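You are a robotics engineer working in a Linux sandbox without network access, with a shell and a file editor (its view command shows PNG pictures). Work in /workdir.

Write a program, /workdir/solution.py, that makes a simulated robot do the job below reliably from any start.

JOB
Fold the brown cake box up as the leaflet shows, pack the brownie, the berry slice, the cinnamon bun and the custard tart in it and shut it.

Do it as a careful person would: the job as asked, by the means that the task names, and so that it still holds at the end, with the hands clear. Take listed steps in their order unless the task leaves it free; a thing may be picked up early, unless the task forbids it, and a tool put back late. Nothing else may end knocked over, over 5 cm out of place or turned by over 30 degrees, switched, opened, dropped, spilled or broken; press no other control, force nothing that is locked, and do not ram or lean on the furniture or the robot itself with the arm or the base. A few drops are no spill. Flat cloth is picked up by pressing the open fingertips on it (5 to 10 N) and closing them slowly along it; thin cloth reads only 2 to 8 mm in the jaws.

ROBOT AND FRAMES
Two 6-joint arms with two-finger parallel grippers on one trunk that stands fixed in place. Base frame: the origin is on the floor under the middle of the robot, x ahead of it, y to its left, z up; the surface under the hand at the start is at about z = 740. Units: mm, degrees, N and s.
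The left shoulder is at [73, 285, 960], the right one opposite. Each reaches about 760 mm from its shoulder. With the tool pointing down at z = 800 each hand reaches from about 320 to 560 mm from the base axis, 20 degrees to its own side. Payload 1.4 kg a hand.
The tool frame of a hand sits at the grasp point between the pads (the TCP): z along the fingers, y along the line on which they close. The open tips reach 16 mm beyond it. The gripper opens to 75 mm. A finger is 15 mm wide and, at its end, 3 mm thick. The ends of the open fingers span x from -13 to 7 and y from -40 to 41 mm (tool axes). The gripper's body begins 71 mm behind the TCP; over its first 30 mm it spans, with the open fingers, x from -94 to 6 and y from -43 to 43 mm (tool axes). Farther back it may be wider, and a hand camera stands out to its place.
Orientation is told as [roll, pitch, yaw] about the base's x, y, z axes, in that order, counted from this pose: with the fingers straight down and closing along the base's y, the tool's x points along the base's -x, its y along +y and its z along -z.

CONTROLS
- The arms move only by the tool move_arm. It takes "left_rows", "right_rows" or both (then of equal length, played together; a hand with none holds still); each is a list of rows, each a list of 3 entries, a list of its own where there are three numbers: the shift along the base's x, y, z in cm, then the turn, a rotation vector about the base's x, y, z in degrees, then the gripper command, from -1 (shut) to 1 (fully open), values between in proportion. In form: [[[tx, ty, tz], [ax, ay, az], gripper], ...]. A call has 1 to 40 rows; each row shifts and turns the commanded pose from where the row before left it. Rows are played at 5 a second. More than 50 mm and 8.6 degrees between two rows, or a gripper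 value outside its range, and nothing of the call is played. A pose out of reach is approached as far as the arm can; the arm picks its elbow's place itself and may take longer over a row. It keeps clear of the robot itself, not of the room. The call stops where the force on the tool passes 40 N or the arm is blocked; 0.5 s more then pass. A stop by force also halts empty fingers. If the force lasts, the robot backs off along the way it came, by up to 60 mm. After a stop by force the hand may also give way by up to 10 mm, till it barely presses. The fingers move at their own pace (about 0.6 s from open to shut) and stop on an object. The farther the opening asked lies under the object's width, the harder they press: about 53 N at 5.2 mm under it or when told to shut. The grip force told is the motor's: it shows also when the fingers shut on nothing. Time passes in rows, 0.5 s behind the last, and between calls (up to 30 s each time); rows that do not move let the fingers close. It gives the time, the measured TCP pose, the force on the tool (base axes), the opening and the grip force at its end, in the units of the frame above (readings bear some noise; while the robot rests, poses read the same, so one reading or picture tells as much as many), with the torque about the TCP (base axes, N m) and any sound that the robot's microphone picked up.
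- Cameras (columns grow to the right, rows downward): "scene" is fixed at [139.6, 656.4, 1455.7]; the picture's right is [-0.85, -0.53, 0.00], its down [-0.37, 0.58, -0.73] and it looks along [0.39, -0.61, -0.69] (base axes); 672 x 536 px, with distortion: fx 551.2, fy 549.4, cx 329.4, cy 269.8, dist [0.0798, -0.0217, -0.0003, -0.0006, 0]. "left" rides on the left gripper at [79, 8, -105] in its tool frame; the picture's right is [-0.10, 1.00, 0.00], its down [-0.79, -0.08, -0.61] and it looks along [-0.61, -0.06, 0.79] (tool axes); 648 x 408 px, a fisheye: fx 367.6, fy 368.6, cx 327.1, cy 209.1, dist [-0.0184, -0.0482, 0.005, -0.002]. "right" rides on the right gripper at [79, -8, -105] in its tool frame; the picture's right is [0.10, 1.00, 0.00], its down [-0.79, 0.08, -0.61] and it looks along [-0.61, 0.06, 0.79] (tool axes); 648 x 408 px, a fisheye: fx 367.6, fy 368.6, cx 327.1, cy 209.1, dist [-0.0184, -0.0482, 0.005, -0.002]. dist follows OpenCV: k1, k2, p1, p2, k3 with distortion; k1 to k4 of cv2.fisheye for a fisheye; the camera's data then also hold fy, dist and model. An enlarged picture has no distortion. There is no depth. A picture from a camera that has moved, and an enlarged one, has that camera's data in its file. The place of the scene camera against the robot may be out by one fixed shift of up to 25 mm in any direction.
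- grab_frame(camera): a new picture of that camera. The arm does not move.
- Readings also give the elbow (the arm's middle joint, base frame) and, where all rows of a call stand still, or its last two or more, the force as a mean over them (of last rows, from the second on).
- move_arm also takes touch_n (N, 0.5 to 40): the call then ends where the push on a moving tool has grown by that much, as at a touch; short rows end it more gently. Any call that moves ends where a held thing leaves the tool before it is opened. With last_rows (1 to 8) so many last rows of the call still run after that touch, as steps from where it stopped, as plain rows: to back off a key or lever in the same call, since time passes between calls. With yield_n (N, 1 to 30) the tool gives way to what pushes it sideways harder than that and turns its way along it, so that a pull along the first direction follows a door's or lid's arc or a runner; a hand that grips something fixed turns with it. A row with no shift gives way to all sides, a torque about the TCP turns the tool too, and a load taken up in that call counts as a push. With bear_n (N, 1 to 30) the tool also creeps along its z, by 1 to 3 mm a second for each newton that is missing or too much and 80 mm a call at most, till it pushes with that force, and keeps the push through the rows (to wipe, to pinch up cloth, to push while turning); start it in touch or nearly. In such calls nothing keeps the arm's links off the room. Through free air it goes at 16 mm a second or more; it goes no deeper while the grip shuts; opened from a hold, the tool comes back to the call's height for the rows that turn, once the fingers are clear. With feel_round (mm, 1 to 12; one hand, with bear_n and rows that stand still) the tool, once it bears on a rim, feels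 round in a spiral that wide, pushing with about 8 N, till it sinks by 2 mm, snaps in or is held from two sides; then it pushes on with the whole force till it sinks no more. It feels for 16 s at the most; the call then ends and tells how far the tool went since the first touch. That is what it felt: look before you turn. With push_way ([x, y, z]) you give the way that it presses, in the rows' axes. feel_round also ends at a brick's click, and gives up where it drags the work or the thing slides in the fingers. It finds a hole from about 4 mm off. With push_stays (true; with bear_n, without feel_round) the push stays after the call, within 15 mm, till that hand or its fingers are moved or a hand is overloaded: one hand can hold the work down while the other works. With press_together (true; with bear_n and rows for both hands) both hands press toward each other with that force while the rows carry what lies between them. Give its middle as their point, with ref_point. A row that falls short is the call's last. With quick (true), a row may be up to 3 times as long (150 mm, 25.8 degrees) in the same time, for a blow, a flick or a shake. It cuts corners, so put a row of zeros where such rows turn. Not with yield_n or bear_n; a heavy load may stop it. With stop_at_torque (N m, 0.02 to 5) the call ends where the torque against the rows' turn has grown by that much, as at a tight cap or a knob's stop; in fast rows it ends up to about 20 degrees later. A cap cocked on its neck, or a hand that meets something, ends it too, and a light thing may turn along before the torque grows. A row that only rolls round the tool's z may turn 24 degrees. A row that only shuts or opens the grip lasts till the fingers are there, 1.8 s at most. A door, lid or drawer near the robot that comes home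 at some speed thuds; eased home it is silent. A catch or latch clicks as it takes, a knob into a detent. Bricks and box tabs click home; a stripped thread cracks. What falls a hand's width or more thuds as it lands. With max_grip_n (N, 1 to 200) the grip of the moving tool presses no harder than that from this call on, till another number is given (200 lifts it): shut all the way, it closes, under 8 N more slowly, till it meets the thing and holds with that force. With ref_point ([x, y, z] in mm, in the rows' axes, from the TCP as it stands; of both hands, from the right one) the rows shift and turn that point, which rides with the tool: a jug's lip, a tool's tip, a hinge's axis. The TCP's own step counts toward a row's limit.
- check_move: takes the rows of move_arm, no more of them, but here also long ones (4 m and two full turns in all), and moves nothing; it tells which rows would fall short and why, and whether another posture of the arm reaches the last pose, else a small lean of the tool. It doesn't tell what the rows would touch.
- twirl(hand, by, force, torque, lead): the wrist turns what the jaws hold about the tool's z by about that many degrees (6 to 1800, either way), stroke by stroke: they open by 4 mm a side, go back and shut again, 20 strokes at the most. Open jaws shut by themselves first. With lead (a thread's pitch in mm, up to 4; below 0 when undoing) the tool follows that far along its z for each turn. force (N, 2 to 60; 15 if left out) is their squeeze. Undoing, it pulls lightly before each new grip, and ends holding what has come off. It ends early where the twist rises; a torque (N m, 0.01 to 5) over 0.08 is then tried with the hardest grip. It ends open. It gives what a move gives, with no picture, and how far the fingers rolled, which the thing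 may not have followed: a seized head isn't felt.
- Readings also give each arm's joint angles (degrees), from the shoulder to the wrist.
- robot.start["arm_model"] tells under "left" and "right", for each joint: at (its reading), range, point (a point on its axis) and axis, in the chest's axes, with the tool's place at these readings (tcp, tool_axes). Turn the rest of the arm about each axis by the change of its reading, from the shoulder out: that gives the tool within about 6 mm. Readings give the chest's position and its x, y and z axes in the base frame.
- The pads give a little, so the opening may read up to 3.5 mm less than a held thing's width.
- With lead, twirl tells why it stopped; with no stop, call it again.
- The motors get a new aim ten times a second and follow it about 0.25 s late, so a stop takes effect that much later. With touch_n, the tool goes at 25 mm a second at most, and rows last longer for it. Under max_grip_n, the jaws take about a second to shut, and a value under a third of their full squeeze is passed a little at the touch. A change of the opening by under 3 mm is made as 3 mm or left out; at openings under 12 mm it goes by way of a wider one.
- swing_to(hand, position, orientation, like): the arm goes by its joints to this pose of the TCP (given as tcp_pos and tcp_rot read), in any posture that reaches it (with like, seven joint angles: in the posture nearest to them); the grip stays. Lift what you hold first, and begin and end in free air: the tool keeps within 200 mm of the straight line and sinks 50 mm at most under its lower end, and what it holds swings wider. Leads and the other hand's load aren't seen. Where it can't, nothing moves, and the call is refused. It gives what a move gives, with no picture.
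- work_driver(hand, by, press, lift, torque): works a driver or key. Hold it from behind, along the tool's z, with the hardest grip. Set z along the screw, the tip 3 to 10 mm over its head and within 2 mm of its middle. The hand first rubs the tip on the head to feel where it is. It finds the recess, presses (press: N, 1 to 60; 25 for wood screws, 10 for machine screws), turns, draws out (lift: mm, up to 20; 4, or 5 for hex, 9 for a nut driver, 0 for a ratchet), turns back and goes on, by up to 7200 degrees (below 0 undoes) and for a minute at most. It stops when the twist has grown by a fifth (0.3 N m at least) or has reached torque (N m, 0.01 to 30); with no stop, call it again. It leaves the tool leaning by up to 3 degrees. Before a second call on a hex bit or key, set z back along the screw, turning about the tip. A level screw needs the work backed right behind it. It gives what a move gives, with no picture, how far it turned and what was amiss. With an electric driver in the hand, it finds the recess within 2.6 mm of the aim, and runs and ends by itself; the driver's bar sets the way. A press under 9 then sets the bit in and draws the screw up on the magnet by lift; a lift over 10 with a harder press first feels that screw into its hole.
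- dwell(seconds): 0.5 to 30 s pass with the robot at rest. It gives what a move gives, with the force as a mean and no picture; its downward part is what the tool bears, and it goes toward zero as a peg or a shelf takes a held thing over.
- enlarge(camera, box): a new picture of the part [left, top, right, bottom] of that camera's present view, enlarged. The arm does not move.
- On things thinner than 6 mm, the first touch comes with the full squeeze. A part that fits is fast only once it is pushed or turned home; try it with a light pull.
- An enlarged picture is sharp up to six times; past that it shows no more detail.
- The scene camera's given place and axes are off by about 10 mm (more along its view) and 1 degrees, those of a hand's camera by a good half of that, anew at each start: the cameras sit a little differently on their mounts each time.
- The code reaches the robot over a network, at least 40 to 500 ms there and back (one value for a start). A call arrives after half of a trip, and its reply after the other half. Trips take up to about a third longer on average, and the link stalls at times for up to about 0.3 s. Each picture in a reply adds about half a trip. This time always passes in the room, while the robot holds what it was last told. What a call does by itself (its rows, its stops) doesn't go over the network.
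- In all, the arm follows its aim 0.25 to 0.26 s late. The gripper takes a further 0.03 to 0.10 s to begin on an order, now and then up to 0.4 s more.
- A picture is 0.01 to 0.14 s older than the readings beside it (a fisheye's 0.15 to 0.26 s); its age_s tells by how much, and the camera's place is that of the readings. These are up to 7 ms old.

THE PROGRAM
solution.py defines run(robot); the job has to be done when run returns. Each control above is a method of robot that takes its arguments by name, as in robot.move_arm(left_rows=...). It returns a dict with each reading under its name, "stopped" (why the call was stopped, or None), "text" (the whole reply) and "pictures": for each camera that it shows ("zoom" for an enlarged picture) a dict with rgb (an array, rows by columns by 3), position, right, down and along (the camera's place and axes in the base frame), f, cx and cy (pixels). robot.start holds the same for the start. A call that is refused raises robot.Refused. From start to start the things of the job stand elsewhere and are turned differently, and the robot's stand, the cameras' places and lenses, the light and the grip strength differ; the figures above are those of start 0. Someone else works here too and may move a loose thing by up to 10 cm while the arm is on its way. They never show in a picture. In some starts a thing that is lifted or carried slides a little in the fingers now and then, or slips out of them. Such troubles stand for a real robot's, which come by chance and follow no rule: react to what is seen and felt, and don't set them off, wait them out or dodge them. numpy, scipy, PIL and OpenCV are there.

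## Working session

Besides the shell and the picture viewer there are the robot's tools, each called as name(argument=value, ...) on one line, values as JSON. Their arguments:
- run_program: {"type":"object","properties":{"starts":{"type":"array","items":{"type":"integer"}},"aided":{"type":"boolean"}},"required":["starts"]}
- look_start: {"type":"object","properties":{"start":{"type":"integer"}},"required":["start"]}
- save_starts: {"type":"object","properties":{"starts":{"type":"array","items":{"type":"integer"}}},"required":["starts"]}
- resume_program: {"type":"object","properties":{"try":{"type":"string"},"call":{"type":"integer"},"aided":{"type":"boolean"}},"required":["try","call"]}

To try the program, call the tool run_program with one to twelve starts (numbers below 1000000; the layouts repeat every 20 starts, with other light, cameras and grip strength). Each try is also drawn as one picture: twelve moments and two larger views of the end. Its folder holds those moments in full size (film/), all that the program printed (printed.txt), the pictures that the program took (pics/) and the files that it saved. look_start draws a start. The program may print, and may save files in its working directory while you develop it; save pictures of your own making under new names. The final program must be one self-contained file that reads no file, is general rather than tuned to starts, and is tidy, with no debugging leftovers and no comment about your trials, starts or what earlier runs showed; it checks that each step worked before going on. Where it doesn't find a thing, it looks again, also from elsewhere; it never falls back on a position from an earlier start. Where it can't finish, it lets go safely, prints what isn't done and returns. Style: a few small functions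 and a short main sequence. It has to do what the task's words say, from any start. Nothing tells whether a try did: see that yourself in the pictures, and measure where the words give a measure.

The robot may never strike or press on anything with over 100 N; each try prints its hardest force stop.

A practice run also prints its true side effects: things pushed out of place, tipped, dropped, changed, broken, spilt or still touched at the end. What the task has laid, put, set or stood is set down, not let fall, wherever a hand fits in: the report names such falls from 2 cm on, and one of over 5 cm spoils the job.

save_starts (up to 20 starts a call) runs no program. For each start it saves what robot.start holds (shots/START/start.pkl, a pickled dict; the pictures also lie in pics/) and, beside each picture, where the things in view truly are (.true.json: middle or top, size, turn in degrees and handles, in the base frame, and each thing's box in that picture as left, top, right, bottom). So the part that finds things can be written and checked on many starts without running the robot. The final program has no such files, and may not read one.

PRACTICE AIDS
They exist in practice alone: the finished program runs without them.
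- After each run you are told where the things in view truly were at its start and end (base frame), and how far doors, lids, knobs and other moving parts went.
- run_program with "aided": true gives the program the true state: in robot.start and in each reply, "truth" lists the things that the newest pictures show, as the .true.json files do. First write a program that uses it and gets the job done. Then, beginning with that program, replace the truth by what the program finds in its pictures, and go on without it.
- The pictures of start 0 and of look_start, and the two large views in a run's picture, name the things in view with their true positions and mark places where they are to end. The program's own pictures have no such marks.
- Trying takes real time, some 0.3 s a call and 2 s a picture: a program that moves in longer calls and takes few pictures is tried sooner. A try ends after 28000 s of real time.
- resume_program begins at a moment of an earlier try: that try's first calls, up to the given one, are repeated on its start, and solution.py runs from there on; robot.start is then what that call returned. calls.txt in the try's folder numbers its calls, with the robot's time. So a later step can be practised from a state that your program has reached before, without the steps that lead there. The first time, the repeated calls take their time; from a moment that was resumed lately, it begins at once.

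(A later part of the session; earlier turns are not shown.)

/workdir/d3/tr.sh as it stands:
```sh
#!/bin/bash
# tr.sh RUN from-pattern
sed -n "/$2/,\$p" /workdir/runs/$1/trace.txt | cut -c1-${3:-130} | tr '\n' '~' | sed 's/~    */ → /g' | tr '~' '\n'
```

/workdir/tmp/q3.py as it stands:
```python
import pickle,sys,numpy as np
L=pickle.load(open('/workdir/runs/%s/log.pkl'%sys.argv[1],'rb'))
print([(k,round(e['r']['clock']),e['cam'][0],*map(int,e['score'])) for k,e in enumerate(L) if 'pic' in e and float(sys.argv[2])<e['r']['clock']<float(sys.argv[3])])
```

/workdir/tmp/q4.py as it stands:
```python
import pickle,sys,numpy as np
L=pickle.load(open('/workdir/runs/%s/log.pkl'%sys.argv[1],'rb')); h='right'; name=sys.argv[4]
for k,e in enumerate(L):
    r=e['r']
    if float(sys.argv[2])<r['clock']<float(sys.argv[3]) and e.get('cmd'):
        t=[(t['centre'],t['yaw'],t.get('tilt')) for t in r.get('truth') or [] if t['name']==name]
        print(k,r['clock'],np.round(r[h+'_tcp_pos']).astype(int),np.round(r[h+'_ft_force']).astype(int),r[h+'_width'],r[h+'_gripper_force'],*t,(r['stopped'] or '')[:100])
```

run_program(starts=[134,137,120,128,122,139,146,147,152,153], aided=true)

```text
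start 134: the program ran to its end; ended at 1403 s after 614 calls; force stops 0; side effects: none; picture: runs/092_start134/film.png
truly, at the start (base frame, mm): brown cake box middle [407.0, 114.0, 741.0], turned 32.0 degrees; brownie middle [585.0, -319.0, 759.0], turned 25.0 degrees; brown cake box inside top [406.0, 115.0, 743.0], turned 32.0 degrees; berry slice middle [667.0, -284.0, 759.0], turned 19.0 degrees; cinnamon bun middle [622.0, -405.0, 761.0], turned 42.0 degrees; custard tart middle [703.0, -370.0, 759.0], turned 22.0 degrees; brown cake box left side middle [312.0, 55.0, 741.0], turned to 0.0 degrees (shut 90.0, open 0.0); brown cake box left front ear middle [374.0, -45.0, 741.0], turned to -0.0 degrees (shut 90.0, open 0.0); brown cake box left back ear middle [250.0, 154.0, 741.0], turned to 0.0 degrees (shut 90.0, open 0.0); brown cake box front wall middle [469.0, 14.0, 741.0], turned to -0.0 degrees (shut 90.0, open 0.0); brown cake box wall top middle [484.0, -11.0, 741.0], turned to -0.0 degrees (shut 90.0, open 0.0); brown cake box back wall middle [345.0, 213.0, 741.0], turned to -0.0 degrees (shut 90.0, open 0.0); brown cake box inner wall middle [499.0, -35.0, 741.0], turned to -0.0 degrees (shut 90.0, open 0.0); serving slate middle [645.0, -344.0, 744.0], turned 22.0 degrees; brown cake box left lid wing middle [198.0, 258.0, 741.0], turned to 0.0 degrees (shut 90.0, open 0.0); brown cake box right side middle [502.0, 173.0, 741.0], turned to -0.0 degrees (shut 90.0, open 0.0)
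truly, at the end (base frame, mm): brown cake box left back ear middle [360.0, 210.0, 767.0], turned to 89.5 degrees (shut 90.0, open 0.0); brown cake box left lid wing middle [301.0, 146.0, 769.0], turned to 94.1 degrees (shut 90.0, open 0.0); brown cake box left side middle [294.0, 145.0, 767.0], turned to 90.2 degrees (shut 90.0, open 0.0); brown cake box back wall middle [414.0, 187.0, 767.0], turned to 87.7 degrees (shut 90.0, open 0.0); brown cake box lid middle [374.0, 111.0, 789.0], turned to 94.5 degrees (shut 90.0, open 0.0); brown cake box wall top middle [330.0, 26.0, 793.0], turned to 82.9 degrees (shut 90.0, open 0.0); brown cake box inner wall middle [332.0, 30.0, 768.0], turned to 96.2 degrees (shut 90.0, open 0.0); brown cake box front wall middle [328.0, 23.0, 767.0], turned to 89.5 degrees (shut 90.0, open 0.0); brown cake box right side middle [448.0, 65.0, 767.0], turned to 89.6 degrees (shut 90.0, open 0.0)
truly, parts that move: brown cake box left side turns from 90 (shut) to 0 (open) degrees: 0 at the start, 0 to 133.5 on the way, 90.2 at the end; brown cake box left front ear turns from 90 (shut) to 0 (open) degrees: -0 at the start, -0 to 162.4 on the way, 89.6 at the end; brown cake box left back ear turns from 90 (shut) to 0 (open) degrees: 0 at the start, 0 to 165.6 on the way, 89.5 at the end; brown cake box front wall turns from 90 (shut) to 0 (open) degrees: -0 at the start, -0 to 90.7 on the way, 89.5 at the end; brown cake box wall top turns from 90 (shut) to 0 (open) degrees: -0 at the start, -0 to 98.3 on the way, 82.9 at the end; brown cake box back wall turns from 90 (shut) to 0 (open) degrees: -0 at the start, -1.9 to 90.5 on the way, 87.7 at the end; brown cake box inner wall turns from 90 (shut) to 0 (open) degrees: -0 at the start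, -0 to 108.7 on the way, 96.2 at the end; brown cake box left lid wing turns from 90 (shut) to 0 (open) degrees: 0 at the start, 0 to 172 on the way, 94.1 at the end
a 0s b 393s c 726s d 840s e 919s f 1090s g 1314s h 1403s | 1 retries

start 137: the program ran to its end; ended at 1441 s after 665 calls; force stops 1, the hardest at 40 N; side effects: none; picture: runs/092_start137/film.png
truly, at the start (base frame, mm): brown cake box middle [431.0, 278.0, 741.0], turned -24.0 degrees; brownie middle [533.0, -55.0, 759.0], turned -95.0 degrees; brown cake box inside top [432.0, 279.0, 743.0], turned -24.0 degrees; berry slice middle [521.0, -143.0, 759.0], turned -101.0 degrees; cinnamon bun middle [440.0, -42.0, 761.0], turned -78.0 degrees; custard tart middle [429.0, -130.0, 759.0], turned -98.0 degrees; brown cake box left front ear middle [281.0, 217.0, 741.0], turned to -0.0 degrees (shut 90.0, open 0.0); brown cake box left side middle [329.0, 324.0, 741.0], turned to 0.0 degrees (shut 90.0, open 0.0); brown cake box front wall middle [383.0, 171.0, 741.0], turned to -0.0 degrees (shut 90.0, open 0.0); brown cake box wall top middle [371.0, 145.0, 741.0], turned to -0.0 degrees (shut 90.0, open 0.0); brown cake box inner wall middle [359.0, 119.0, 741.0], turned to 0.0 degrees (shut 90.0, open 0.0); brown cake box right front ear middle [484.0, 124.0, 741.0], turned to -0.0 degrees (shut 90.0, open 0.0); brown cake box left back ear middle [378.0, 430.0, 741.0], turned to 0.0 degrees (shut 90.0, open 0.0); brown cake box right side middle [533.0, 231.0, 741.0], turned to 0.0 degrees (shut 90.0, open 0.0); brown cake box back wall middle [480.0, 384.0, 741.0], turned to -0.0 degrees (shut 90.0, open 0.0); brown cake box right back ear middle [582.0,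 337.0, 741.0], turned to 0.0 degrees (shut 90.0, open 0.0)
truly, at the end (base frame, mm): brown cake box back wall middle [413.0, 212.0, 767.0], turned to 87.7 degrees (shut 90.0, open 0.0); brown cake box left lid wing middle [301.0, 170.0, 769.0], turned to 96.7 degrees (shut 90.0, open 0.0); brown cake box lid middle [373.0, 136.0, 789.0], turned to 94.5 degrees (shut 90.0, open 0.0); brown cake box left side middle [293.0, 169.0, 767.0], turned to 89.6 degrees (shut 90.0, open 0.0); brown cake box right side middle [447.0, 89.0, 767.0], turned to 89.6 degrees (shut 90.0, open 0.0); brown cake box wall top middle [329.0, 51.0, 793.0], turned to 82.9 degrees (shut 90.0, open 0.0); brown cake box inner wall middle [331.0, 54.0, 768.0], turned to 96.2 degrees (shut 90.0, open 0.0); brown cake box front wall middle [327.0, 48.0, 767.0], turned to 89.5 degrees (shut 90.0, open 0.0); leaflet middle [750.0, 254.0, 873.0], turned -101.0 degrees
truly, parts that move: brown cake box left front ear turns from 90 (shut) to 0 (open) degrees: -0 at the start, -0 to 163 on the way, 89.6 at the end; brown cake box left side turns from 90 (shut) to 0 (open) degrees: 0 at the start, 0 to 133 on the way, 89.6 at the end; brown cake box front wall turns from 90 (shut) to 0 (open) degrees: -0 at the start, -0 to 90.6 on the way, 89.5 at the end; brown cake box wall top turns from 90 (shut) to 0 (open) degrees: -0 at the start, -0 to 97.6 on the way, 82.9 at the end; brown cake box inner wall turns from 90 (shut) to 0 (open) degrees: 0 at the start, 0 to 109 on the way, 96.2 at the end; brown cake box right front ear turns from 90 (shut) to 0 (open) degrees: -0 at the start, -24.6 to 162.8 on the way, 89.6 at the end; brown cake box left back ear turns from 90 (shut) to 0 (open) degrees: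 0 at the start, 0 to 165.5 on the way, 89.5 at the end; brown cake box right side turns from 90 (shut) to 0 (open) degrees: 0 at the start, 0 to 149 on the way, 89.6 at the end
a 0s b 611s c 808s d 911s e 989s f 1159s g 1356s h 1440s | 1 retries

start 120: the program ran to its end; ended at 1525 s after 723 calls; force stops 0; side effects: cinnamon bun broken; picture: runs/092_start120/film.png
truly, at the start (base frame, mm): brown cake box middle [326.0, 50.0, 741.0], turned -36.0 degrees; brownie middle [448.0, -179.0, 759.0], turned -60.0 degrees; brown cake box inside top [327.0, 51.0, 743.0], turned -36.0 degrees; berry slice middle [490.0, -258.0, 759.0], turned -66.0 degrees; cinnamon bun middle [365.0, -223.0, 761.0], turned -43.0 degrees; custard tart middle [407.0, -300.0, 759.0], turned -63.0 degrees; serving slate middle [428.0, -240.0, 744.0], turned -63.0 degrees; brown cake box left side middle [235.0, 115.0, 741.0], turned to 0.0 degrees (shut 90.0, open 0.0); brown cake box front wall middle [258.0, -46.0, 741.0], turned to -0.0 degrees (shut 90.0, open 0.0); brown cake box left front ear middle [167.0, 20.0, 741.0], turned to -0.0 degrees (shut 90.0, open 0.0); brown cake box wall top middle [241.0, -69.0, 741.0], turned to -0.0 degrees (shut 90.0, open 0.0); brown cake box inner wall middle [224.0, -92.0, 741.0], turned to 0.0 degrees (shut 90.0, open 0.0); brown cake box right side middle [417.0, -16.0, 741.0], turned to 0.0 degrees (shut 90.0, open 0.0); brown cake box back wall middle [395.0, 145.0, 741.0], turned to -0.0 degrees (shut 90.0, open 0.0); brown cake box left back ear middle [304.0, 210.0, 741.0], turned to 0.0 degrees (shut 90.0, open 0.0); brown cake box right front ear middle [349.0, -111.0, 741.0], turned to -0.0 degrees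 (shut 90.0, open 0.0)
truly, at the end (base frame, mm): brown cake box left back ear middle [352.0, 212.0, 767.0], turned to 89.5 degrees (shut 90.0, open 0.0); brown cake box left lid wing middle [295.0, 146.0, 769.0], turned to 96.1 degrees (shut 90.0, open 0.0); brown cake box left side middle [287.0, 145.0, 767.0], turned to 89.6 degrees (shut 90.0, open 0.0); brown cake box back wall middle [406.0, 189.0, 767.0], turned to 87.7 degrees (shut 90.0, open 0.0); brown cake box lid middle [368.0, 113.0, 789.0], turned to 94.5 degrees (shut 90.0, open 0.0); brown cake box wall top middle [325.0, 28.0, 793.0], turned to 82.8 degrees (shut 90.0, open 0.0); brown cake box inner wall middle [327.0, 31.0, 768.0], turned to 96.3 degrees (shut 90.0, open 0.0); brown cake box front wall middle [324.0, 25.0, 767.0], turned to 89.5 degrees (shut 90.0, open 0.0); brown cake box right side middle [442.0, 68.0, 767.0], turned to 89.6 degrees (shut 90.0, open 0.0); serving slate middle [428.0, -240.0, 744.0], turned -63.0 degrees
truly, parts that move: brown cake box left side turns from 90 (shut) to 0 (open) degrees: 0 at the start, 0 to 128.9 on the way, 89.6 at the end; brown cake box front wall turns from 90 (shut) to 0 (open) degrees: -0 at the start, -0 to 90.7 on the way, 89.5 at the end; brown cake box left front ear turns from 90 (shut) to 0 (open) degrees: -0 at the start, -0 to 164.3 on the way, 89.6 at the end; brown cake box wall top turns from 90 (shut) to 0 (open) degrees: -0 at the start, -0 to 98.2 on the way, 82.8 at the end; brown cake box inner wall turns from 90 (shut) to 0 (open) degrees: 0 at the start, 0 to 109.8 on the way, 96.3 at the end; brown cake box right side turns from 90 (shut) to 0 (open) degrees: 0 at the start, 0 to 148.9 on the way, 89.6 at the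 end; brown cake box back wall turns from 90 (shut) to 0 (open) degrees: -0 at the start, -2 to 90.5 on the way, 87.7 at the end; brown cake box left back ear turns from 90 (shut) to 0 (open) degrees: 0 at the start, 0 to 164.1 on the way, 89.5 at the end
a 0s b 493s c 654s d 748s e 822s f 1036s g 1444s h 1525s | 6 retries

start 128: the program ran to its end; ended at 1355 s after 617 calls; force stops 0; side effects: none; picture: runs/092_start128/film.png
truly, at the start (base frame, mm): brown cake box middle [421.0, 246.0, 741.0], turned -10.0 degrees; brownie middle [485.0, -137.0, 759.0], turned -7.0 degrees; brown cake box inside top [421.0, 247.0, 743.0], turned -10.0 degrees; berry slice middle [573.0, -152.0, 759.0], turned -13.0 degrees; cinnamon bun middle [469.0, -230.0, 761.0], turned 10.0 degrees; custard tart middle [556.0, -244.0, 759.0], turned -10.0 degrees; brown cake box left front ear middle [290.0, 150.0, 741.0], turned to -0.0 degrees (shut 90.0, open 0.0); brown cake box wall top middle [394.0, 102.0, 741.0], turned to -0.0 degrees (shut 90.0, open 0.0); brown cake box front wall middle [400.0, 130.0, 741.0], turned to -0.0 degrees (shut 90.0, open 0.0); brown cake box inner wall middle [389.0, 74.0, 741.0], turned to 0.0 degrees (shut 90.0, open 0.0); brown cake box left side middle [311.0, 266.0, 741.0], turned to 0.0 degrees (shut 90.0, open 0.0); brown cake box right front ear middle [510.0, 110.0, 741.0], turned to -0.0 degrees (shut 90.0, open 0.0); brown cake box right side middle [531.0, 225.0, 741.0], turned to 0.0 degrees (shut 90.0, open 0.0); brown cake box left back ear middle [332.0, 381.0, 741.0], turned to 0.0 degrees (shut 90.0, open 0.0); brown cake box back wall middle [442.0, 361.0, 741.0], turned to -0.0 degrees (shut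 90.0, open 0.0); brown cake box right back ear middle [552.0, 340.0, 741.0], turned to 0.0 degrees (shut 90.0, open 0.0)
truly, at the end (base frame, mm): brown cake box left back ear middle [366.0, 192.0, 767.0], turned to 89.5 degrees (shut 90.0, open 0.0); brown cake box back wall middle [419.0, 169.0, 767.0], turned to 87.7 degrees (shut 90.0, open 0.0); brown cake box left lid wing middle [306.0, 128.0, 769.0], turned to 94.6 degrees (shut 90.0, open 0.0); brown cake box lid middle [379.0, 93.0, 789.0], turned to 94.5 degrees (shut 90.0, open 0.0); brown cake box left side middle [299.0, 127.0, 767.0], turned to 89.6 degrees (shut 90.0, open 0.0); brown cake box right side middle [452.0, 46.0, 767.0], turned to 89.6 degrees (shut 90.0, open 0.0); brown cake box wall top middle [334.0, 9.0, 793.0], turned to 83.5 degrees (shut 90.0, open 0.0); brown cake box inner wall middle [336.0, 12.0, 768.0], turned to 95.7 degrees (shut 90.0, open 0.0); brown cake box front wall middle [332.0, 6.0, 767.0], turned to 89.5 degrees (shut 90.0, open 0.0)
truly, parts that move: brown cake box left front ear turns from 90 (shut) to 0 (open) degrees: -0 at the start, -0 to 164.8 on the way, 89.6 at the end; brown cake box wall top turns from 90 (shut) to 0 (open) degrees: -0 at the start, -0 to 98.1 on the way, 83.5 at the end; brown cake box front wall turns from 90 (shut) to 0 (open) degrees: -0 at the start, -0 to 90.6 on the way, 89.5 at the end; brown cake box inner wall turns from 90 (shut) to 0 (open) degrees: 0 at the start, 0 to 108 on the way, 95.7 at the end; brown cake box left side turns from 90 (shut) to 0 (open) degrees: 0 at the start, 0 to 129.2 on the way, 89.6 at the end; brown cake box right front ear turns from 90 (shut) to 0 (open) degrees: -0 at the start, -23.2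 to 163.6 on the way, 89.6 at the end; brown cake box right side turns from 90 (shut) to 0 (open) degrees: 0 at the start, 0 to 148.6 on the way, 89.6 at the end; brown cake box left back ear turns from 90 (shut) to 0 (open) degrees: 0 at the start, 0 to 165.4 on the way, 89.5 at the end
a 0s b 549s c 725s d 816s e 892s f 1094s g 1275s h 1354s | 0 retries

start 122: the program ran to its end; ended at 1189 s after 580 calls; force stops 0; side effects: none; picture: runs/092_start122/film.png
truly, at the start (base frame, mm): brown cake box middle [469.0, 113.0, 741.0], turned 15.0 degrees; brownie middle [667.0, -244.0, 759.0], turned 168.0 degrees; brown cake box inside top [469.0, 115.0, 743.0], turned 15.0 degrees; berry slice middle [581.0, -223.0, 759.0], turned 162.0 degrees; cinnamon bun middle [690.0, -153.0, 761.0], turned -175.0 degrees; custard tart middle [604.0, -133.0, 759.0], turned 165.0 degrees; brown cake box left side middle [361.0, 84.0, 741.0], turned to 0.0 degrees (shut 90.0, open 0.0); brown cake box left back ear middle [331.0, 196.0, 741.0], turned to 0.0 degrees (shut 90.0, open 0.0); brown cake box left front ear middle [392.0, -30.0, 741.0], turned to -0.0 degrees (shut 90.0, open 0.0); brown cake box back wall middle [439.0, 226.0, 741.0], turned to -0.0 degrees (shut 90.0, open 0.0); brown cake box front wall middle [500.0, 0.0, 741.0], turned to -0.0 degrees (shut 90.0, open 0.0); brown cake box wall top middle [508.0, -28.0, 741.0], turned to -0.0 degrees (shut 90.0, open 0.0); brown cake box inner wall middle [515.0, -55.0, 741.0], turned to 0.0 degrees (shut 90.0, open 0.0); brown cake box left lid wing middle [310.0, 311.0, 741.0], turned to 0.0 degrees (shut 90.0, open 0.0); brown cake box right side middle [578.0, 143.0, 741.0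], turned to 0.0 degrees (shut 90.0, open 0.0); brown cake box lid middle [409.0, 334.0, 741.0], turned to 0.0 degrees (shut 90.0, open 0.0)
truly, at the end (base frame, mm): brown cake box left back ear middle [362.0, 195.0, 767.0], turned to 89.5 degrees (shut 90.0, open 0.0); brown cake box back wall middle [416.0, 173.0, 767.0], turned to 87.7 degrees (shut 90.0, open 0.0); brown cake box left lid wing middle [306.0, 129.0, 769.0], turned to 95.9 degrees (shut 90.0, open 0.0); brown cake box lid middle [379.0, 96.0, 789.0], turned to 94.5 degrees (shut 90.0, open 0.0); brown cake box left side middle [298.0, 128.0, 767.0], turned to 89.6 degrees (shut 90.0, open 0.0); brown cake box right lid wing middle [450.0, 58.0, 769.0], turned to 94.9 degrees (shut 90.0, open 0.0); brown cake box right side middle [453.0, 51.0, 767.0], turned to 89.6 degrees (shut 90.0, open 0.0); brown cake box wall top middle [337.0, 10.0, 793.0], turned to 81.6 degrees (shut 90.0, open 0.0); brown cake box lid flap middle [340.0, 18.0, 765.0], turned to 85.3 degrees (shut 90.0, open 0.0); brown cake box inner wall middle [338.0, 14.0, 768.0], turned to 97.5 degrees (shut 90.0, open 0.0); brown cake box front wall middle [335.0, 7.0, 767.0], turned to 89.5 degrees (shut 90.0, open 0.0); leaflet middle [799.0, 206.0, 873.0], turned -73.0 degrees
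truly, parts that move: brown cake box left side turns from 90 (shut) to 0 (open) degrees: 0 at the start, 0 to 134.5 on the way, 89.6 at the end; brown cake box left back ear turns from 90 (shut) to 0 (open) degrees: 0 at the start, -0.6 to 165.8 on the way, 89.5 at the end; brown cake box left front ear turns from 90 (shut) to 0 (open) degrees: -0 at the start, -0.6 to 164.5 on the way, 89.6 at the end; brown cake box back wall turns from 90 (shut) to 0 (open) degrees: -0 at the start, -1.5 to 90.5 on the way, 87.7 at the end; brown cake box front wall turns from 90 (shut) to 0 (open) degrees: -0 at the start, -0 to 90.6 on the way, 89.5 at the end; brown cake box wall top turns from 90 (shut) to 0 (open) degrees: -0 at the start, -0 to 97.7 on the way, 81.6 at the end; brown cake box inner wall turns from 90 (shut) to 0 (open) degrees: 0 at the start, 0 to 108.6 on the way, 97.5 at the end; brown cake box left lid wing turns from 90 (shut) to 0 (open) degrees: 0 at the start, 0 to 172 on the way, 95.9 at the end
a 0s b 393s c 580s d 680s e 757s f 921s g 1114s h 1189s | 0 retries

start 139: the program ran to its end; ended at 1266 s after 604 calls; force stops 2, the hardest at 40 N; side effects: none; picture: runs/092_start139/film.png
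truly, at the start (base frame, mm): brown cake box middle [423.0, 152.0, 741.0], turned 28.0 degrees; brownie middle [651.0, -125.0, 759.0], turned -81.0 degrees; brown cake box inside top [422.0, 153.0, 743.0], turned 28.0 degrees; berry slice middle [662.0, -214.0, 759.0], turned -87.0 degrees; cinnamon bun middle [558.0, -136.0, 761.0], turned -64.0 degrees; custard tart middle [569.0, -224.0, 759.0], turned -84.0 degrees; brown cake box left side middle [324.0, 99.0, 741.0], turned to 0.0 degrees (shut 90.0, open 0.0); brown cake box left back ear middle [269.0, 202.0, 741.0], turned to 0.0 degrees (shut 90.0, open 0.0); brown cake box back wall middle [368.0, 255.0, 741.0], turned to -0.0 degrees (shut 90.0, open 0.0); brown cake box left front ear middle [379.0, -5.0, 741.0], turned to -0.0 degrees (shut 90.0, open 0.0); brown cake box front wall middle [478.0, 48.0, 741.0], turned to -0.0 degrees (shut 90.0, open 0.0); brown cake box wall top middle [491.0, 23.0, 741.0], turned to -0.0 degrees (shut 90.0, open 0.0); brown cake box left lid wing middle [224.0, 310.0, 741.0], turned to 0.0 degrees (shut 90.0, open 0.0); brown cake box right side middle [522.0, 204.0, 741.0], turned to -0.0 degrees (shut 90.0, open 0.0); brown cake box lid middle [315.0, 354.0, 741.0], turned to 0.0 degrees (shut 90.0, open 0.0); brown cake box inner wall middle [504.0, -3.0, 741.0], turned to -0.0 degrees (shut 90.0, open 0.0)
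truly, at the end (base frame, mm): brown cake box left back ear middle [373.0, 189.0, 767.0], turned to 89.5 degrees (shut 90.0, open 0.0); brown cake box back wall middle [427.0, 166.0, 767.0], turned to 87.7 degrees (shut 90.0, open 0.0); brown cake box left lid wing middle [316.0, 123.0, 769.0], turned to 97.1 degrees (shut 90.0, open 0.0); brown cake box lid middle [388.0, 90.0, 789.0], turned to 94.5 degrees (shut 90.0, open 0.0); brown cake box left side middle [308.0, 123.0, 767.0], turned to 90.0 degrees (shut 90.0, open 0.0); brown cake box right lid wing middle [458.0, 51.0, 769.0], turned to 96.2 degrees (shut 90.0, open 0.0); brown cake box right side middle [462.0, 44.0, 767.0], turned to 89.6 degrees (shut 90.0, open 0.0); brown cake box wall top middle [345.0, 5.0, 793.0], turned to 83.5 degrees (shut 90.0, open 0.0); brown cake box lid flap middle [348.0, 12.0, 765.0], turned to 85.3 degrees (shut 90.0, open 0.0); brown cake box inner wall middle [346.0, 8.0, 768.0], turned to 95.6 degrees (shut 90.0, open 0.0); brown cake box front wall middle [343.0, 2.0, 767.0], turned to 89.5 degrees (shut 90.0, open 0.0); leaflet middle [771.0, 167.0, 873.0], turned -85.0 degrees
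truly, parts that move: brown cake box left side turns from 90 (shut) to 0 (open) degrees: 0 at the start, 0 to 130.9 on the way, 90 at the end; brown cake box left back ear turns from 90 (shut) to 0 (open) degrees: 0 at the start, 0 to 165.6 on the way, 89.5 at the end; brown cake box back wall turns from 90 (shut) to 0 (open) degrees: -0 at the start, -1.8 to 90.5 on the way, 87.7 at the end; brown cake box left front ear turns from 90 (shut) to 0 (open) degrees: -0 at the start, -0 to 161.3 on the way, 89.6 at the end; brown cake box front wall turns from 90 (shut) to 0 (open) degrees: -0 at the start, -0 to 90.6 on the way, 89.5 at the end; brown cake box wall top turns from 90 (shut) to 0 (open) degrees: -0 at the start, -0 to 98.3 on the way, 83.5 at the end; brown cake box left lid wing turns from 90 (shut) to 0 (open) degrees: 0 at the start, 0 to 172 on the way, 97.1 at the end; brown cake box right side turns from 90 (shut) to 0 (open) degrees: -0 at the start, -0 to 150.1 on the way, 89.6 at the end
a 0s b 423s c 646s d 746s e 824s f 990s g 1187s h 1266s | 3 retries

start 146: the program ran to its end; ended at 1367 s after 665 calls; force stops 1, the hardest at 40 N; side effects: none; picture: runs/092_start146/film.png
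truly, at the start (base frame, mm): brown cake box middle [374.0, 293.0, 741.0], turned -22.0 degrees; brownie middle [354.0, -113.0, 759.0], turned 72.0 degrees; brown cake box inside top [375.0, 295.0, 743.0], turned -22.0 degrees; berry slice middle [384.0, -29.0, 759.0], turned 66.0 degrees; cinnamon bun middle [442.0, -145.0, 761.0], turned 89.0 degrees; custard tart middle [471.0, -62.0, 759.0], turned 69.0 degrees; brown cake box front wall middle [330.0, 185.0, 741.0], turned to -0.0 degrees (shut 90.0, open 0.0); brown cake box wall top middle [319.0, 158.0, 741.0], turned to -0.0 degrees (shut 90.0, open 0.0); brown cake box left front ear middle [226.0, 227.0, 741.0], turned to -0.0 degrees (shut 90.0, open 0.0); brown cake box inner wall middle [309.0, 132.0, 741.0], turned to 0.0 degrees (shut 90.0, open 0.0); brown cake box left side middle [270.0, 336.0, 741.0], turned to 0.0 degrees (shut 90.0, open 0.0); brown cake box right front ear middle [434.0, 142.0, 741.0], turned to -0.0 degrees (shut 90.0, open 0.0); brown cake box right side middle [478.0, 251.0, 741.0], turned to 0.0 degrees (shut 90.0, open 0.0); brown cake box back wall middle [418.0, 402.0, 741.0], turned to -0.0 degrees (shut 90.0, open 0.0); brown cake box left back ear middle [314.0, 444.0, 741.0], turned to 0.0 degrees (shut 90.0, open 0.0); brown cake box right back ear middle [522.0, 360.0, 741.0], turned to 0.0 degrees (shut 90.0, open 0.0)
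truly, at the end (base frame, mm): brown cake box back wall middle [393.0, 245.0, 767.0], turned to 87.7 degrees (shut 90.0, open 0.0); brown cake box left lid wing middle [320.0, 151.0, 769.0], turned to 96.8 degrees (shut 90.0, open 0.0); brown cake box lid middle [400.0, 160.0, 789.0], turned to 94.5 degrees (shut 90.0, open 0.0); brown cake box left side middle [314.0, 146.0, 767.0], turned to 90.4 degrees (shut 90.0, open 0.0); brown cake box right side middle [486.0, 160.0, 767.0], turned to 89.6 degrees (shut 90.0, open 0.0); brown cake box wall top middle [407.0, 65.0, 793.0], turned to 82.9 degrees (shut 90.0, open 0.0); brown cake box lid flap middle [406.0, 73.0, 765.0], turned to 85.3 degrees (shut 90.0, open 0.0); brown cake box inner wall middle [407.0, 69.0, 768.0], turned to 96.3 degrees (shut 90.0, open 0.0); brown cake box front wall middle [407.0, 61.0, 767.0], turned to 89.5 degrees (shut 90.0, open 0.0); leaflet middle [676.0, 175.0, 873.0], turned -92.0 degrees
truly, parts that move: brown cake box front wall turns from 90 (shut) to 0 (open) degrees: -0 at the start, -0 to 90.7 on the way, 89.5 at the end; brown cake box wall top turns from 90 (shut) to 0 (open) degrees: -0 at the start, -0 to 98.4 on the way, 82.9 at the end; brown cake box left front ear turns from 90 (shut) to 0 (open) degrees: -0 at the start, -1.2 to 162 on the way, 89.6 at the end; brown cake box inner wall turns from 90 (shut) to 0 (open) degrees: 0 at the start, 0 to 108.6 on the way, 96.3 at the end; brown cake box left side turns from 90 (shut) to 0 (open) degrees: 0 at the start, 0 to 132.5 on the way, 90.4 at the end; brown cake box right front ear turns from 90 (shut) to 0 (open) degrees: -0 at the start, -23.7 to 163.5 on the way, 89.6 at the end; brown cake box right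 side turns from 90 (shut) to 0 (open) degrees: 0 at the start, 0 to 148.9 on the way, 89.6 at the end; brown cake box back wall turns from 90 (shut) to 0 (open) degrees: -0 at the start, -1.3 to 90.5 on the way, 87.7 at the end
a 0s b 496s c 744s d 848s e 920s f 1073s g 1279s h 1366s | 1 retries

start 147: the program ran to its end; ended at 1333 s after 642 calls; force stops 2, the hardest at 48 N; side effects: none; picture: runs/092_start147/film.png
truly, at the start (base frame, mm): brown cake box middle [458.0, 45.0, 741.0], turned -2.0 degrees; brownie middle [534.0, -316.0, 759.0], turned -176.0 degrees; brown cake box inside top [458.0, 47.0, 743.0], turned -2.0 degrees; berry slice middle [445.0, -317.0, 759.0], turned 178.0 degrees; cinnamon bun middle [533.0, -222.0, 761.0], turned -159.0 degrees; custard tart middle [445.0, -224.0, 759.0], turned -179.0 degrees; brown cake box left side middle [346.0, 49.0, 741.0], turned to 0.0 degrees (shut 90.0, open 0.0); brown cake box left back ear middle [350.0, 165.0, 741.0], turned to 0.0 degrees (shut 90.0, open 0.0); brown cake box left front ear middle [343.0, -69.0, 741.0], turned to -0.0 degrees (shut 90.0, open 0.0); brown cake box back wall middle [462.0, 163.0, 741.0], turned to -0.0 degrees (shut 90.0, open 0.0); brown cake box front wall middle [455.0, -72.0, 741.0], turned to -0.0 degrees (shut 90.0, open 0.0); brown cake box left lid wing middle [363.0, 281.0, 741.0], turned to 0.0 degrees (shut 90.0, open 0.0); brown cake box wall top middle [454.0, -101.0, 741.0], turned to -0.0 degrees (shut 90.0, open 0.0); brown cake box inner wall middle [453.0, -129.0, 741.0], turned to 0.0 degrees (shut 90.0, open 0.0); brown cake box lid middle [465.0, 275.0, 741.0], turned to 0.0 degrees (shut 90.0, open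 0.0); brown cake box right side middle [570.0, 42.0, 741.0], turned to 0.0 degrees (shut 90.0, open 0.0)
truly, at the end (base frame, mm): brown cake box left back ear middle [386.0, 198.0, 767.0], turned to 89.5 degrees (shut 90.0, open 0.0); brown cake box back wall middle [439.0, 173.0, 767.0], turned to 87.7 degrees (shut 90.0, open 0.0); brown cake box left lid wing middle [327.0, 134.0, 769.0], turned to 96.5 degrees (shut 90.0, open 0.0); brown cake box lid middle [398.0, 98.0, 789.0], turned to 94.5 degrees (shut 90.0, open 0.0); brown cake box left side middle [318.0, 134.0, 767.0], turned to 89.6 degrees (shut 90.0, open 0.0); brown cake box right side middle [471.0, 51.0, 767.0], turned to 89.6 degrees (shut 90.0, open 0.0); brown cake box wall top middle [352.0, 14.0, 793.0], turned to 83.7 degrees (shut 90.0, open 0.0); brown cake box inner wall middle [354.0, 18.0, 768.0], turned to 95.5 degrees (shut 90.0, open 0.0); brown cake box front wall middle [350.0, 12.0, 767.0], turned to 89.5 degrees (shut 90.0, open 0.0); leaflet middle [749.0, 192.0, 873.0], turned -99.0 degrees; serving slate middle [489.0, -270.0, 744.0], turned -179.0 degrees
truly, parts that move: brown cake box left side turns from 90 (shut) to 0 (open) degrees: 0 at the start, 0 to 132.9 on the way, 89.6 at the end; brown cake box left back ear turns from 90 (shut) to 0 (open) degrees: 0 at the start, 0 to 165.7 on the way, 89.5 at the end; brown cake box left front ear turns from 90 (shut) to 0 (open) degrees: -0 at the start, -0 to 163.2 on the way, 89.6 at the end; brown cake box back wall turns from 90 (shut) to 0 (open) degrees: -0 at the start, -2 to 90.5 on the way, 87.7 at the end; brown cake box front wall turns from 90 (shut) to 0 (open) degrees: -0 at the start, -0 to 90.6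 on the way, 89.5 at the end; brown cake box left lid wing turns from 90 (shut) to 0 (open) degrees: 0 at the start, 0 to 172 on the way, 96.5 at the end; brown cake box wall top turns from 90 (shut) to 0 (open) degrees: -0 at the start, -0 to 98.2 on the way, 83.7 at the end; brown cake box inner wall turns from 90 (shut) to 0 (open) degrees: 0 at the start, 0 to 109.6 on the way, 95.5 at the end
a 0s b 543s c 727s d 822s e 894s f 1066s g 1250s h 1333s | 2 retries

start 152: the program ran to its end; ended at 1594 s after 745 calls; force stops 1, the hardest at 40 N; side effects: none; picture: runs/092_start152/film.png
truly, at the start (base frame, mm): brown cake box middle [398.0, 190.0, 741.0], turned -8.0 degrees; brownie middle [411.0, -222.0, 759.0], turned 86.0 degrees; brown cake box inside top [398.0, 192.0, 743.0], turned -8.0 degrees; berry slice middle [421.0, -134.0, 759.0], turned 80.0 degrees; cinnamon bun middle [505.0, -232.0, 761.0], turned 103.0 degrees; custard tart middle [513.0, -145.0, 759.0], turned 83.0 degrees; brown cake box left front ear middle [270.0, 90.0, 741.0], turned to -0.0 degrees (shut 90.0, open 0.0); brown cake box front wall middle [381.0, 74.0, 741.0], turned to -0.0 degrees (shut 90.0, open 0.0); brown cake box wall top middle [377.0, 45.0, 741.0], turned to -0.0 degrees (shut 90.0, open 0.0); brown cake box inner wall middle [373.0, 17.0, 741.0], turned to 0.0 degrees (shut 90.0, open 0.0); brown cake box left side middle [287.0, 206.0, 741.0], turned to 0.0 degrees (shut 90.0, open 0.0); serving slate middle [462.0, -183.0, 744.0], turned 83.0 degrees; brown cake box right front ear middle [492.0, 57.0, 741.0], turned to -0.0 degrees (shut 90.0, open 0.0); brown cake box right side middle [509.0, 174.0, 741.0], turned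 to 0.0 degrees (shut 90.0, open 0.0); brown cake box left back ear middle [305.0, 322.0, 741.0], turned to 0.0 degrees (shut 90.0, open 0.0); brown cake box back wall middle [415.0, 306.0, 741.0], turned to -0.0 degrees (shut 90.0, open 0.0)
truly, at the end (base frame, mm): brown cake box left back ear middle [421.0, 195.0, 767.0], turned to 89.5 degrees (shut 90.0, open 0.0); brown cake box left lid wing middle [365.0, 129.0, 769.0], turned to 96.3 degrees (shut 90.0, open 0.0); brown cake box left side middle [357.0, 128.0, 767.0], turned to 89.9 degrees (shut 90.0, open 0.0); brown cake box back wall middle [475.0, 174.0, 767.0], turned to 87.7 degrees (shut 90.0, open 0.0); brown cake box lid middle [438.0, 97.0, 789.0], turned to 94.5 degrees (shut 90.0, open 0.0); brown cake box wall top middle [396.0, 11.0, 793.0], turned to 85.9 degrees (shut 90.0, open 0.0); brown cake box inner wall middle [398.0, 14.0, 768.0], turned to 93.2 degrees (shut 90.0, open 0.0); brown cake box front wall middle [395.0, 8.0, 767.0], turned to 89.5 degrees (shut 90.0, open 0.0); brown cake box right side middle [513.0, 53.0, 767.0], turned to 89.6 degrees (shut 90.0, open 0.0)
truly, parts that move: brown cake box left front ear turns from 90 (shut) to 0 (open) degrees: -0 at the start, -0 to 167.4 on the way, 89.6 at the end; brown cake box front wall turns from 90 (shut) to 0 (open) degrees: -0 at the start, -0 to 90.6 on the way, 89.5 at the end; brown cake box wall top turns from 90 (shut) to 0 (open) degrees: -0 at the start, -0 to 98.4 on the way, 85.9 at the end; brown cake box inner wall turns from 90 (shut) to 0 (open) degrees: 0 at the start, 0 to 108.2 on the way, 93.2 at the end; brown cake box left side turns from 90 (shut) to 0 (open) degrees: 0 at the start, 0 to 134.1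 on the way, 89.9 at the end; brown cake box right front ear turns from 90 (shut) to 0 (open) degrees: -0 at the start, -24.1 to 160.6 on the way, 89.6 at the end; brown cake box right side turns from 90 (shut) to 0 (open) degrees: 0 at the start, 0 to 148.8 on the way, 89.6 at the end; brown cake box left back ear turns from 90 (shut) to 0 (open) degrees: 0 at the start, 0 to 166.3 on the way, 89.5 at the end
a 0s b 637s c 910s d 1017s e 1095s f 1306s g 1520s h 1594s | 1 retries

start 153: the program ran to its end; ended at 1223 s after 617 calls; force stops 0; side effects: none; picture: runs/092_start153/film.png
truly, at the start (base frame, mm): brown cake box middle [431.0, 239.0, 741.0], turned 26.0 degrees; brownie middle [615.0, -184.0, 759.0], turned 179.0 degrees; brown cake box inside top [430.0, 240.0, 743.0], turned 26.0 degrees; berry slice middle [526.0, -178.0, 759.0], turned 173.0 degrees; cinnamon bun middle [621.0, -90.0, 761.0], turned -164.0 degrees; custard tart middle [533.0, -86.0, 759.0], turned 176.0 degrees; brown cake box left front ear middle [382.0, 84.0, 741.0], turned to -0.0 degrees (shut 90.0, open 0.0); brown cake box left side middle [330.0, 189.0, 741.0], turned to 0.0 degrees (shut 90.0, open 0.0); brown cake box front wall middle [482.0, 133.0, 741.0], turned to -0.0 degrees (shut 90.0, open 0.0); brown cake box wall top middle [495.0, 107.0, 741.0], turned to -0.0 degrees (shut 90.0, open 0.0); brown cake box left back ear middle [279.0, 294.0, 741.0], turned to 0.0 degrees (shut 90.0, open 0.0); brown cake box inner wall middle [508.0, 82.0, 741.0], turned to -0.0 degrees (shut 90.0, open 0.0); brown cake box back wall middle [379.0, 344.0, 741.0], turned to -0.0 degrees (shut 90.0, open 0.0); brown cake box right front ear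 middle [583.0, 182.0, 741.0], turned to -0.0 degrees (shut 90.0, open 0.0); brown cake box right side middle [532.0, 288.0, 741.0], turned to 0.0 degrees (shut 90.0, open 0.0); brown cake box left lid wing middle [237.0, 403.0, 741.0], turned to 0.0 degrees (shut 90.0, open 0.0)
truly, at the end (base frame, mm): brown cake box left back ear middle [365.0, 202.0, 767.0], turned to 89.5 degrees (shut 90.0, open 0.0); brown cake box left lid wing middle [310.0, 135.0, 769.0], turned to 97.0 degrees (shut 90.0, open 0.0); brown cake box left side middle [302.0, 134.0, 767.0], turned to 89.7 degrees (shut 90.0, open 0.0); brown cake box back wall middle [420.0, 181.0, 767.0], turned to 87.7 degrees (shut 90.0, open 0.0); brown cake box lid middle [383.0, 103.0, 789.0], turned to 94.5 degrees (shut 90.0, open 0.0); brown cake box wall top middle [343.0, 17.0, 793.0], turned to 85.9 degrees (shut 90.0, open 0.0); brown cake box inner wall middle [344.0, 20.0, 768.0], turned to 93.3 degrees (shut 90.0, open 0.0); brown cake box front wall middle [341.0, 14.0, 767.0], turned to 89.5 degrees (shut 90.0, open 0.0); brown cake box right side middle [459.0, 60.0, 767.0], turned to 89.6 degrees (shut 90.0, open 0.0)
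truly, parts that move: brown cake box left front ear turns from 90 (shut) to 0 (open) degrees: -0 at the start, -0 to 164.7 on the way, 89.6 at the end; brown cake box left side turns from 90 (shut) to 0 (open) degrees: 0 at the start, 0 to 133.3 on the way, 89.7 at the end; brown cake box front wall turns from 90 (shut) to 0 (open) degrees: -0 at the start, -0 to 90.7 on the way, 89.5 at the end; brown cake box wall top turns from 90 (shut) to 0 (open) degrees: -0 at the start, -0 to 98.1 on the way, 85.9 at the end; brown cake box left back ear turns from 90 (shut) to 0 (open) degrees: 0 at the start, 0 to 165.1 on the way, 89.5 at the end; brown cake box inner wall turns from 90 (shut) to 0 (open) degrees: -0 at the start, -0 to 108.9 on the way, 93.3 at the end; brown cake box back wall turns from 90 (shut) to 0 (open) degrees: -0 at the start, -1.9 to 90.5 on the way, 87.7 at the end; brown cake box right front ear turns from 90 (shut) to 0 (open) degrees: -0 at the start, -24.1 to 164.3 on the way, 89.6 at the end
a 0s b 398s c 586s d 683s e 756s f 956s g 1149s h 1223s | 0 retries
```

```bash
cd /workdir; d3/tr.sh 092_start120 "mark f" 170 | head -50
```

```text
== mark f call 472 1036s T[377 178 741 -16.0 rim=83 back=33 wing-=97 tuck=60 wing+=97]
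  place room 14 [370.  80. -25.]
  ! 1045 ["right hand out of reach: row 8 (row 8: the arm would meet the robot's body; short by 9.0 mm and 0.0 degrees)"]
  room 26 (25, 210, 0)
  cinnamon bun off [4.5 0.7] (25, 210, 0)
  grip [ 143. -297.   19.] w46.7/2 F [-1. -0. -0.] T[364 107 741 -25.0 inner=96 back=14 lid=45]
  put [-34.  40.  18.] w37.2/9 F [-0.  0. -3.] T[364 107 741 -25.0 ]
  room 30 (25, 0, 0)
  custard tart off [-3.3 -4.8] (25, 0, 0)
  grip [ 215. -352.   20.] w43.3/4 F [ 1.  0. -1.] T[364 107 741 -25.0 ]
Another try to pack a cake: the custard tart is not in the hand.
Another try to pack a cake: a cake is not found.
  ! 1150 ['right hand out of reach: row 9 (row 9: joint 4 at its end (1 is at the shoulder); short by 13.0 mm and 0.0 degrees)']
  ! 1151 ['right hand out of reach: row 1 (row 1: joint 4 at its end (1 is at the shoulder); short by 10.0 mm and 0.0 degrees)']
  custard tart off [-2.3 -3.8] (25, 0, 0)
  grip [ 201. -352.   19.] w44.1/3 F [ 0. -1.  0.] T[364 107 741 -25.0 ]
  put [35. 39. 17.] w44.1/4 F [-0.  1. -4.] T[364 107 741 -25.0 ]
Another try to pack a cake: a cake is not found.
  ! 1231 ['right hand out of reach: row 9 (row 9: joint 4 at its end (1 is at the shoulder); short by 15.0 mm and 0.0 degrees)']
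  ! 1232 ['right hand out of reach: row 1 (row 1: joint 4 at its end (1 is at the shoulder); short by 9.0 mm and 0.0 degrees)']
  room 28 (25, 90, 0)
  berry slice off [-3.9 -3.9] (25, 90, 0)
  grip [ 267. -278.   20.] w49.0/3 F [-1. -0. -2.] T[364 107 741 -25.0 ]
  put [-35. -27.  18.] w49.0/4 F [ 0.  1. -2.] T[364 107 741 -25.0 ]
Another try to pack a cake: a cake is not found.
  ! 1313 ['right hand out of reach: row 9 (row 9: joint 4 at its end (1 is at the shoulder); short by 13.0 mm and 0.0 degrees)']
  ! 1314 ['right hand out of reach: row 1 (row 1: joint 4 at its end (1 is at the shoulder); short by 8.0 mm and 0.0 degrees)']
Another try to pack a cake: a cake is not found.
  ! 1352 ['right hand out of reach: row 9 (row 9: joint 4 at its end (1 is at the shoulder); short by 9.0 mm and 1.0 degrees)']
  ! 1353 ['right hand out of reach: row 1 (row 1: joint 4 at its end (1 is at the shoulder); short by 9.0 mm and 0.0 degrees)']
Another try to pack a cake: a cake is not found.
  ! 1392 ['right hand out of reach: row 9 (row 9: joint 4 at its end (1 is at the shoulder); short by 13.0 mm and 0.0 degrees)']
  ! 1392 ['right hand out of reach: row 1 (row 1: joint 4 at its end (1 is at the shoulder); short by 9.0 mm and 0.0 degrees)']
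  room 55 (25, 0, 0)
  brownie off [ 5.4 -1.1] (25, 0, 0)
  grip [ 198. -226.   21.] w44.5/3 F [ 1. -1. -1.] T[364 107 741 -25.0 ]
  put [ 36. -29.  17.] w44.5/3 F [ 1.  2. -3.] T[364 107 741 -25.0 ] → true: bro [ 35 -28  13] 0 ber [-33 -31  13] -90 cin [-32  37  15] 58 cus [37 38 13] -8 → seen: [36. 36.] [-34.  33.] [ 34. -30.] [-32. -33.]
== mark g call 692 1444s T[364 107 741 -25.0 ]
  room 13 (0, 1, 35) (0, 1, 20) → | L86,30 1 R1,31 0: 41/53/60 | L-2,37 -3 R3,29 -3: 90/57/60 | L-2,38 -5 R3,28 -3: 90/76/60 | L4,40 0 R3,29 -1: 88/77/60 → inner=103/96 back=88/88 lid=77/77 ear-+=85/90  → | L3,41 -2 R-14,86 -3: 86/79/85 | L3,40 -3 R-19,81 -7: 86/80/108 | L3,40 -4 R-22,67 -4: 87/82/118 | L0,42 -5 R-17,61 -2: 87/84/115 | L3,42 0 R10,64 2: 87/84/92 | L3,4 → inner=103/96 lid=95/94 tuck=72/85 ear-+=85/90 OFF [18. -4.  0.]
== mark h call 723 1525s T[365 107 741 -27.0 back=88 ear-+=90 lid=94 tuck=85]
```

```bash
cd /workdir && python3 tmp/q4.py 092_start120 1055 1095 "cinnamon bun"; python3 tmp/q4.py 092_start120 1095 1125 "custard tart"; python3 tmp/q3.py 092_start120 1115 1240; grep -h "  grip \[\|  put \[" runs/092_*/trace.txt | grep -o "w[0-9.]*/[0-9]*" | paste - - | tr '\n' ';'
```

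```text
482 1057.8 [ 332 -217  852] [2 1 0] 74.9 0.0 ([365.0, -223.0, 761.0], -43.0, 0) 
483 1059.8 [ 360 -223  807] [-1  0  0] 74.9 0.1 ([365.0, -223.0, 761.0], -43.0, 0) 
485 1061.0 [ 364 -221  808] [-1  0  0] 74.9 0.0 ([365.0, -223.0, 761.0], -43.0, 0) 
486 1061.8 [ 362 -221  808] [0 0 1] 74.9 0.1 ([365.0, -223.0, 761.0], -43.0, 0) 
487 1063.5 [ 364 -222  773] [-1  0  2] 74.9 0.0 ([365.0, -223.0, 761.0], -43.0, 0) 
488 1064.3 [ 362 -221  772] [0 0 0] 74.9 0.0 ([365.0, -223.0, 761.0], -43.0, 0) 
489 1069.5 [ 362 -221  772] [1 0 0] 46.7 2.4 ([365.0, -224.0, 762.0], -43.0, 0) 
490 1071.3 [ 363 -222  827] [ 0  0 -1] 46.7 2.6 ([365.0, -223.0, 816.0], -43.0, 0) 
491 1075.3 [345 147 830] [0 2 0] 46.7 2.5 ([351.0, 151.0, 814.0], 36.0, 1) 
492 1076.1 [344 151 832] [-2 -3  0] 46.7 2.4 ([352.0, 154.0, 817.0], 36.0, 1) 
493 1076.9 [343 150 829] [ 1  1 -1] 46.4 2.6 ([351.0, 152.0, 813.0], 36.0, 1) 
494 1077.7 [343 152 831] [-2 -3  0] 46.7 1.6 ([351.0, 155.0, 815.0], 36.0, 1) 
495 1078.5 [344 151 830] [0 0 0] 46.4 2.6 ([351.0, 154.0, 814.0], 36.0, 1) 
496 1081.1 [344 150 775] [-2 -3  0] 42.2 0.4 ([351.0, 154.0, 757.0], 33.0, 1) 
497 1082.6 [345 151 773] [0 0 3] 37.2 8.9 ([351.0, 154.0, 757.0], 33.0, 0) 
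498 1084.7 [345 151 773] [0 0 2] 50.2 0.0 ([351.0, 154.0, 756.0], 33.0, 0) 
499 1086.7 [346 151 830] [2 3 0] 50.2 0.1 ([351.0, 154.0, 756.0], 33.0, 0) 
500 1092.0 [368  62 930] [ 0 -1 -1] 74.9 0.2 ([351.0, 154.0, 756.0], 33.0, 0) 
503 1095.4 [ 429 -269  940] [ 3 -1  0] 74.9 0.0 ([407.0, -300.0, 759.0], -63.0, 0) 
506 1100.2 [ 374 -318  850] [0 0 0] 74.9 0.0 ([407.0, -300.0, 759.0], -63.0, 0) 
507 1102.1 [ 396 -302  808] [-1 -1  1] 74.9 0.0 ([407.0, -300.0, 759.0], -63.0, 0) 
509 1103.4 [ 399 -306  807] [-2  1  0] 74.9 0.1 ([407.0, -300.0, 759.0], -63.0, 0) 
510 1104.2 [ 398 -306  807] [ 0  0 -1] 74.9 0.1 ([407.0, -300.0, 759.0], -63.0, 0) 
511 1105.8 [ 399 -307  773] [-2  1  0] 74.9 0.0 ([407.0, -300.0, 759.0], -63.0, 0) 
512 1106.6 [ 399 -306  773] [-1  0  1] 74.9 0.1 ([407.0, -300.0, 759.0], -63.0, 0) 
513 1111.7 [ 399 -306  772] [-1  0  1] 43.3 3.7 ([407.0, -300.0, 759.0], -63.0, 0) 
514 1113.9 [ 398 -307  829] [-2  0  0] 40.7 0.0 ([395.0, -293.0, 759.0], -52.0, 0) 
515 1114.5 [ 398 -302  829] [ 1 -1 -1] 30.8 0.0 ([395.0, -293.0, 759.0], -52.0, 0) stopped in row 1 (right hand): the held thing left the tool; the commanded pose is now the measured 
516 1120.0 [408 121 831] [-2 -4  0] 0.0 14.1 ([395.0, -293.0, 759.0], -52.0, 0) 
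517 1122.8 [399 104 908] [1 0 0] 27.0 0.1 ([395.0, -293.0, 759.0], -52.0, 0) 
[(519, 1126, 'r', 183, 204), (522, 1130, 'r', 0, 0), (525, 1132, 'r', 102, 109), (528, 1134, 'r', 225, 235), (531, 1138, 'r', 0, 0), (534, 1140, 'r', 0, 0), (537, 1143, 'r', 0, 0), (540, 1145, 'r', 27, 28), (543, 1147, 'r', 119, 140), (548, 1152, 'r', 154, 181), (551, 1156, 'r', 0, 0), (573, 1194, 'r', 157, 174), (576, 1198, 'r', 0, 0), (579, 1200, 'r', 96, 107), (582, 1202, 'r', 251, 258), (585, 1206, 'r', 0, 0), (588, 1215, 'r', 11, 12), (591, 1224, 'r', 0, 0), (594, 1226, 'r', 24, 25), (597, 1228, 'r', 118, 140), (602, 1234, 'r', 154, 179), (605, 1237, 'r', 0, 0)]
w46.7/2	w37.2/9;w43.3/4	w44.1/3;w44.1/4	w49.0/3;w49.0/4	w44.5/3;w44.5/3	w46.9/2;w46.9/3	w52.4/2;w52.4/2	w46.4/2;w46.4/2	w46.6/3;w46.6/2	w46.5/2;w46.2/2	w45.1/4;w45.1/4	w47.6/2;w47.6/2	w40.2/3;w40.2/3	w44.8/5;w44.8/6	w46.4/3;w46.4/3	w50.6/4;w50.6/4	w46.7/3;w46.7/4	w44.8/5;w45.0/5	w49.7/4;w49.7/3	w47.3/1;w46.6/3	w46.6/3;w46.6/3	w46.3/3;w46.3/3	w47.5/2;w47.5/2	w41.2/2;w41.2/3	w44.9/4;w44.9/3	w46.4/2;w46.4/3	w49.8/3;w49.8/4	w46.3/2;w46.2/2	w47.5/3;w47.5/2	w45.1/4;w45.1/4	w52.4/2;w52.4/1	w45.2/4;w45.2/4	w47.6/3;w47.6/2	w46.8/3;w46.8/3	w46.6/3;w46.6/2	w39.1/3;w39.1/4	w47.8/2;w47.8/2	w46.9/2;w46.9/2	w49.8/3;w49.8/3	w46.5/2;w46.5/2	w44.9/3;w45.2/3	;
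```

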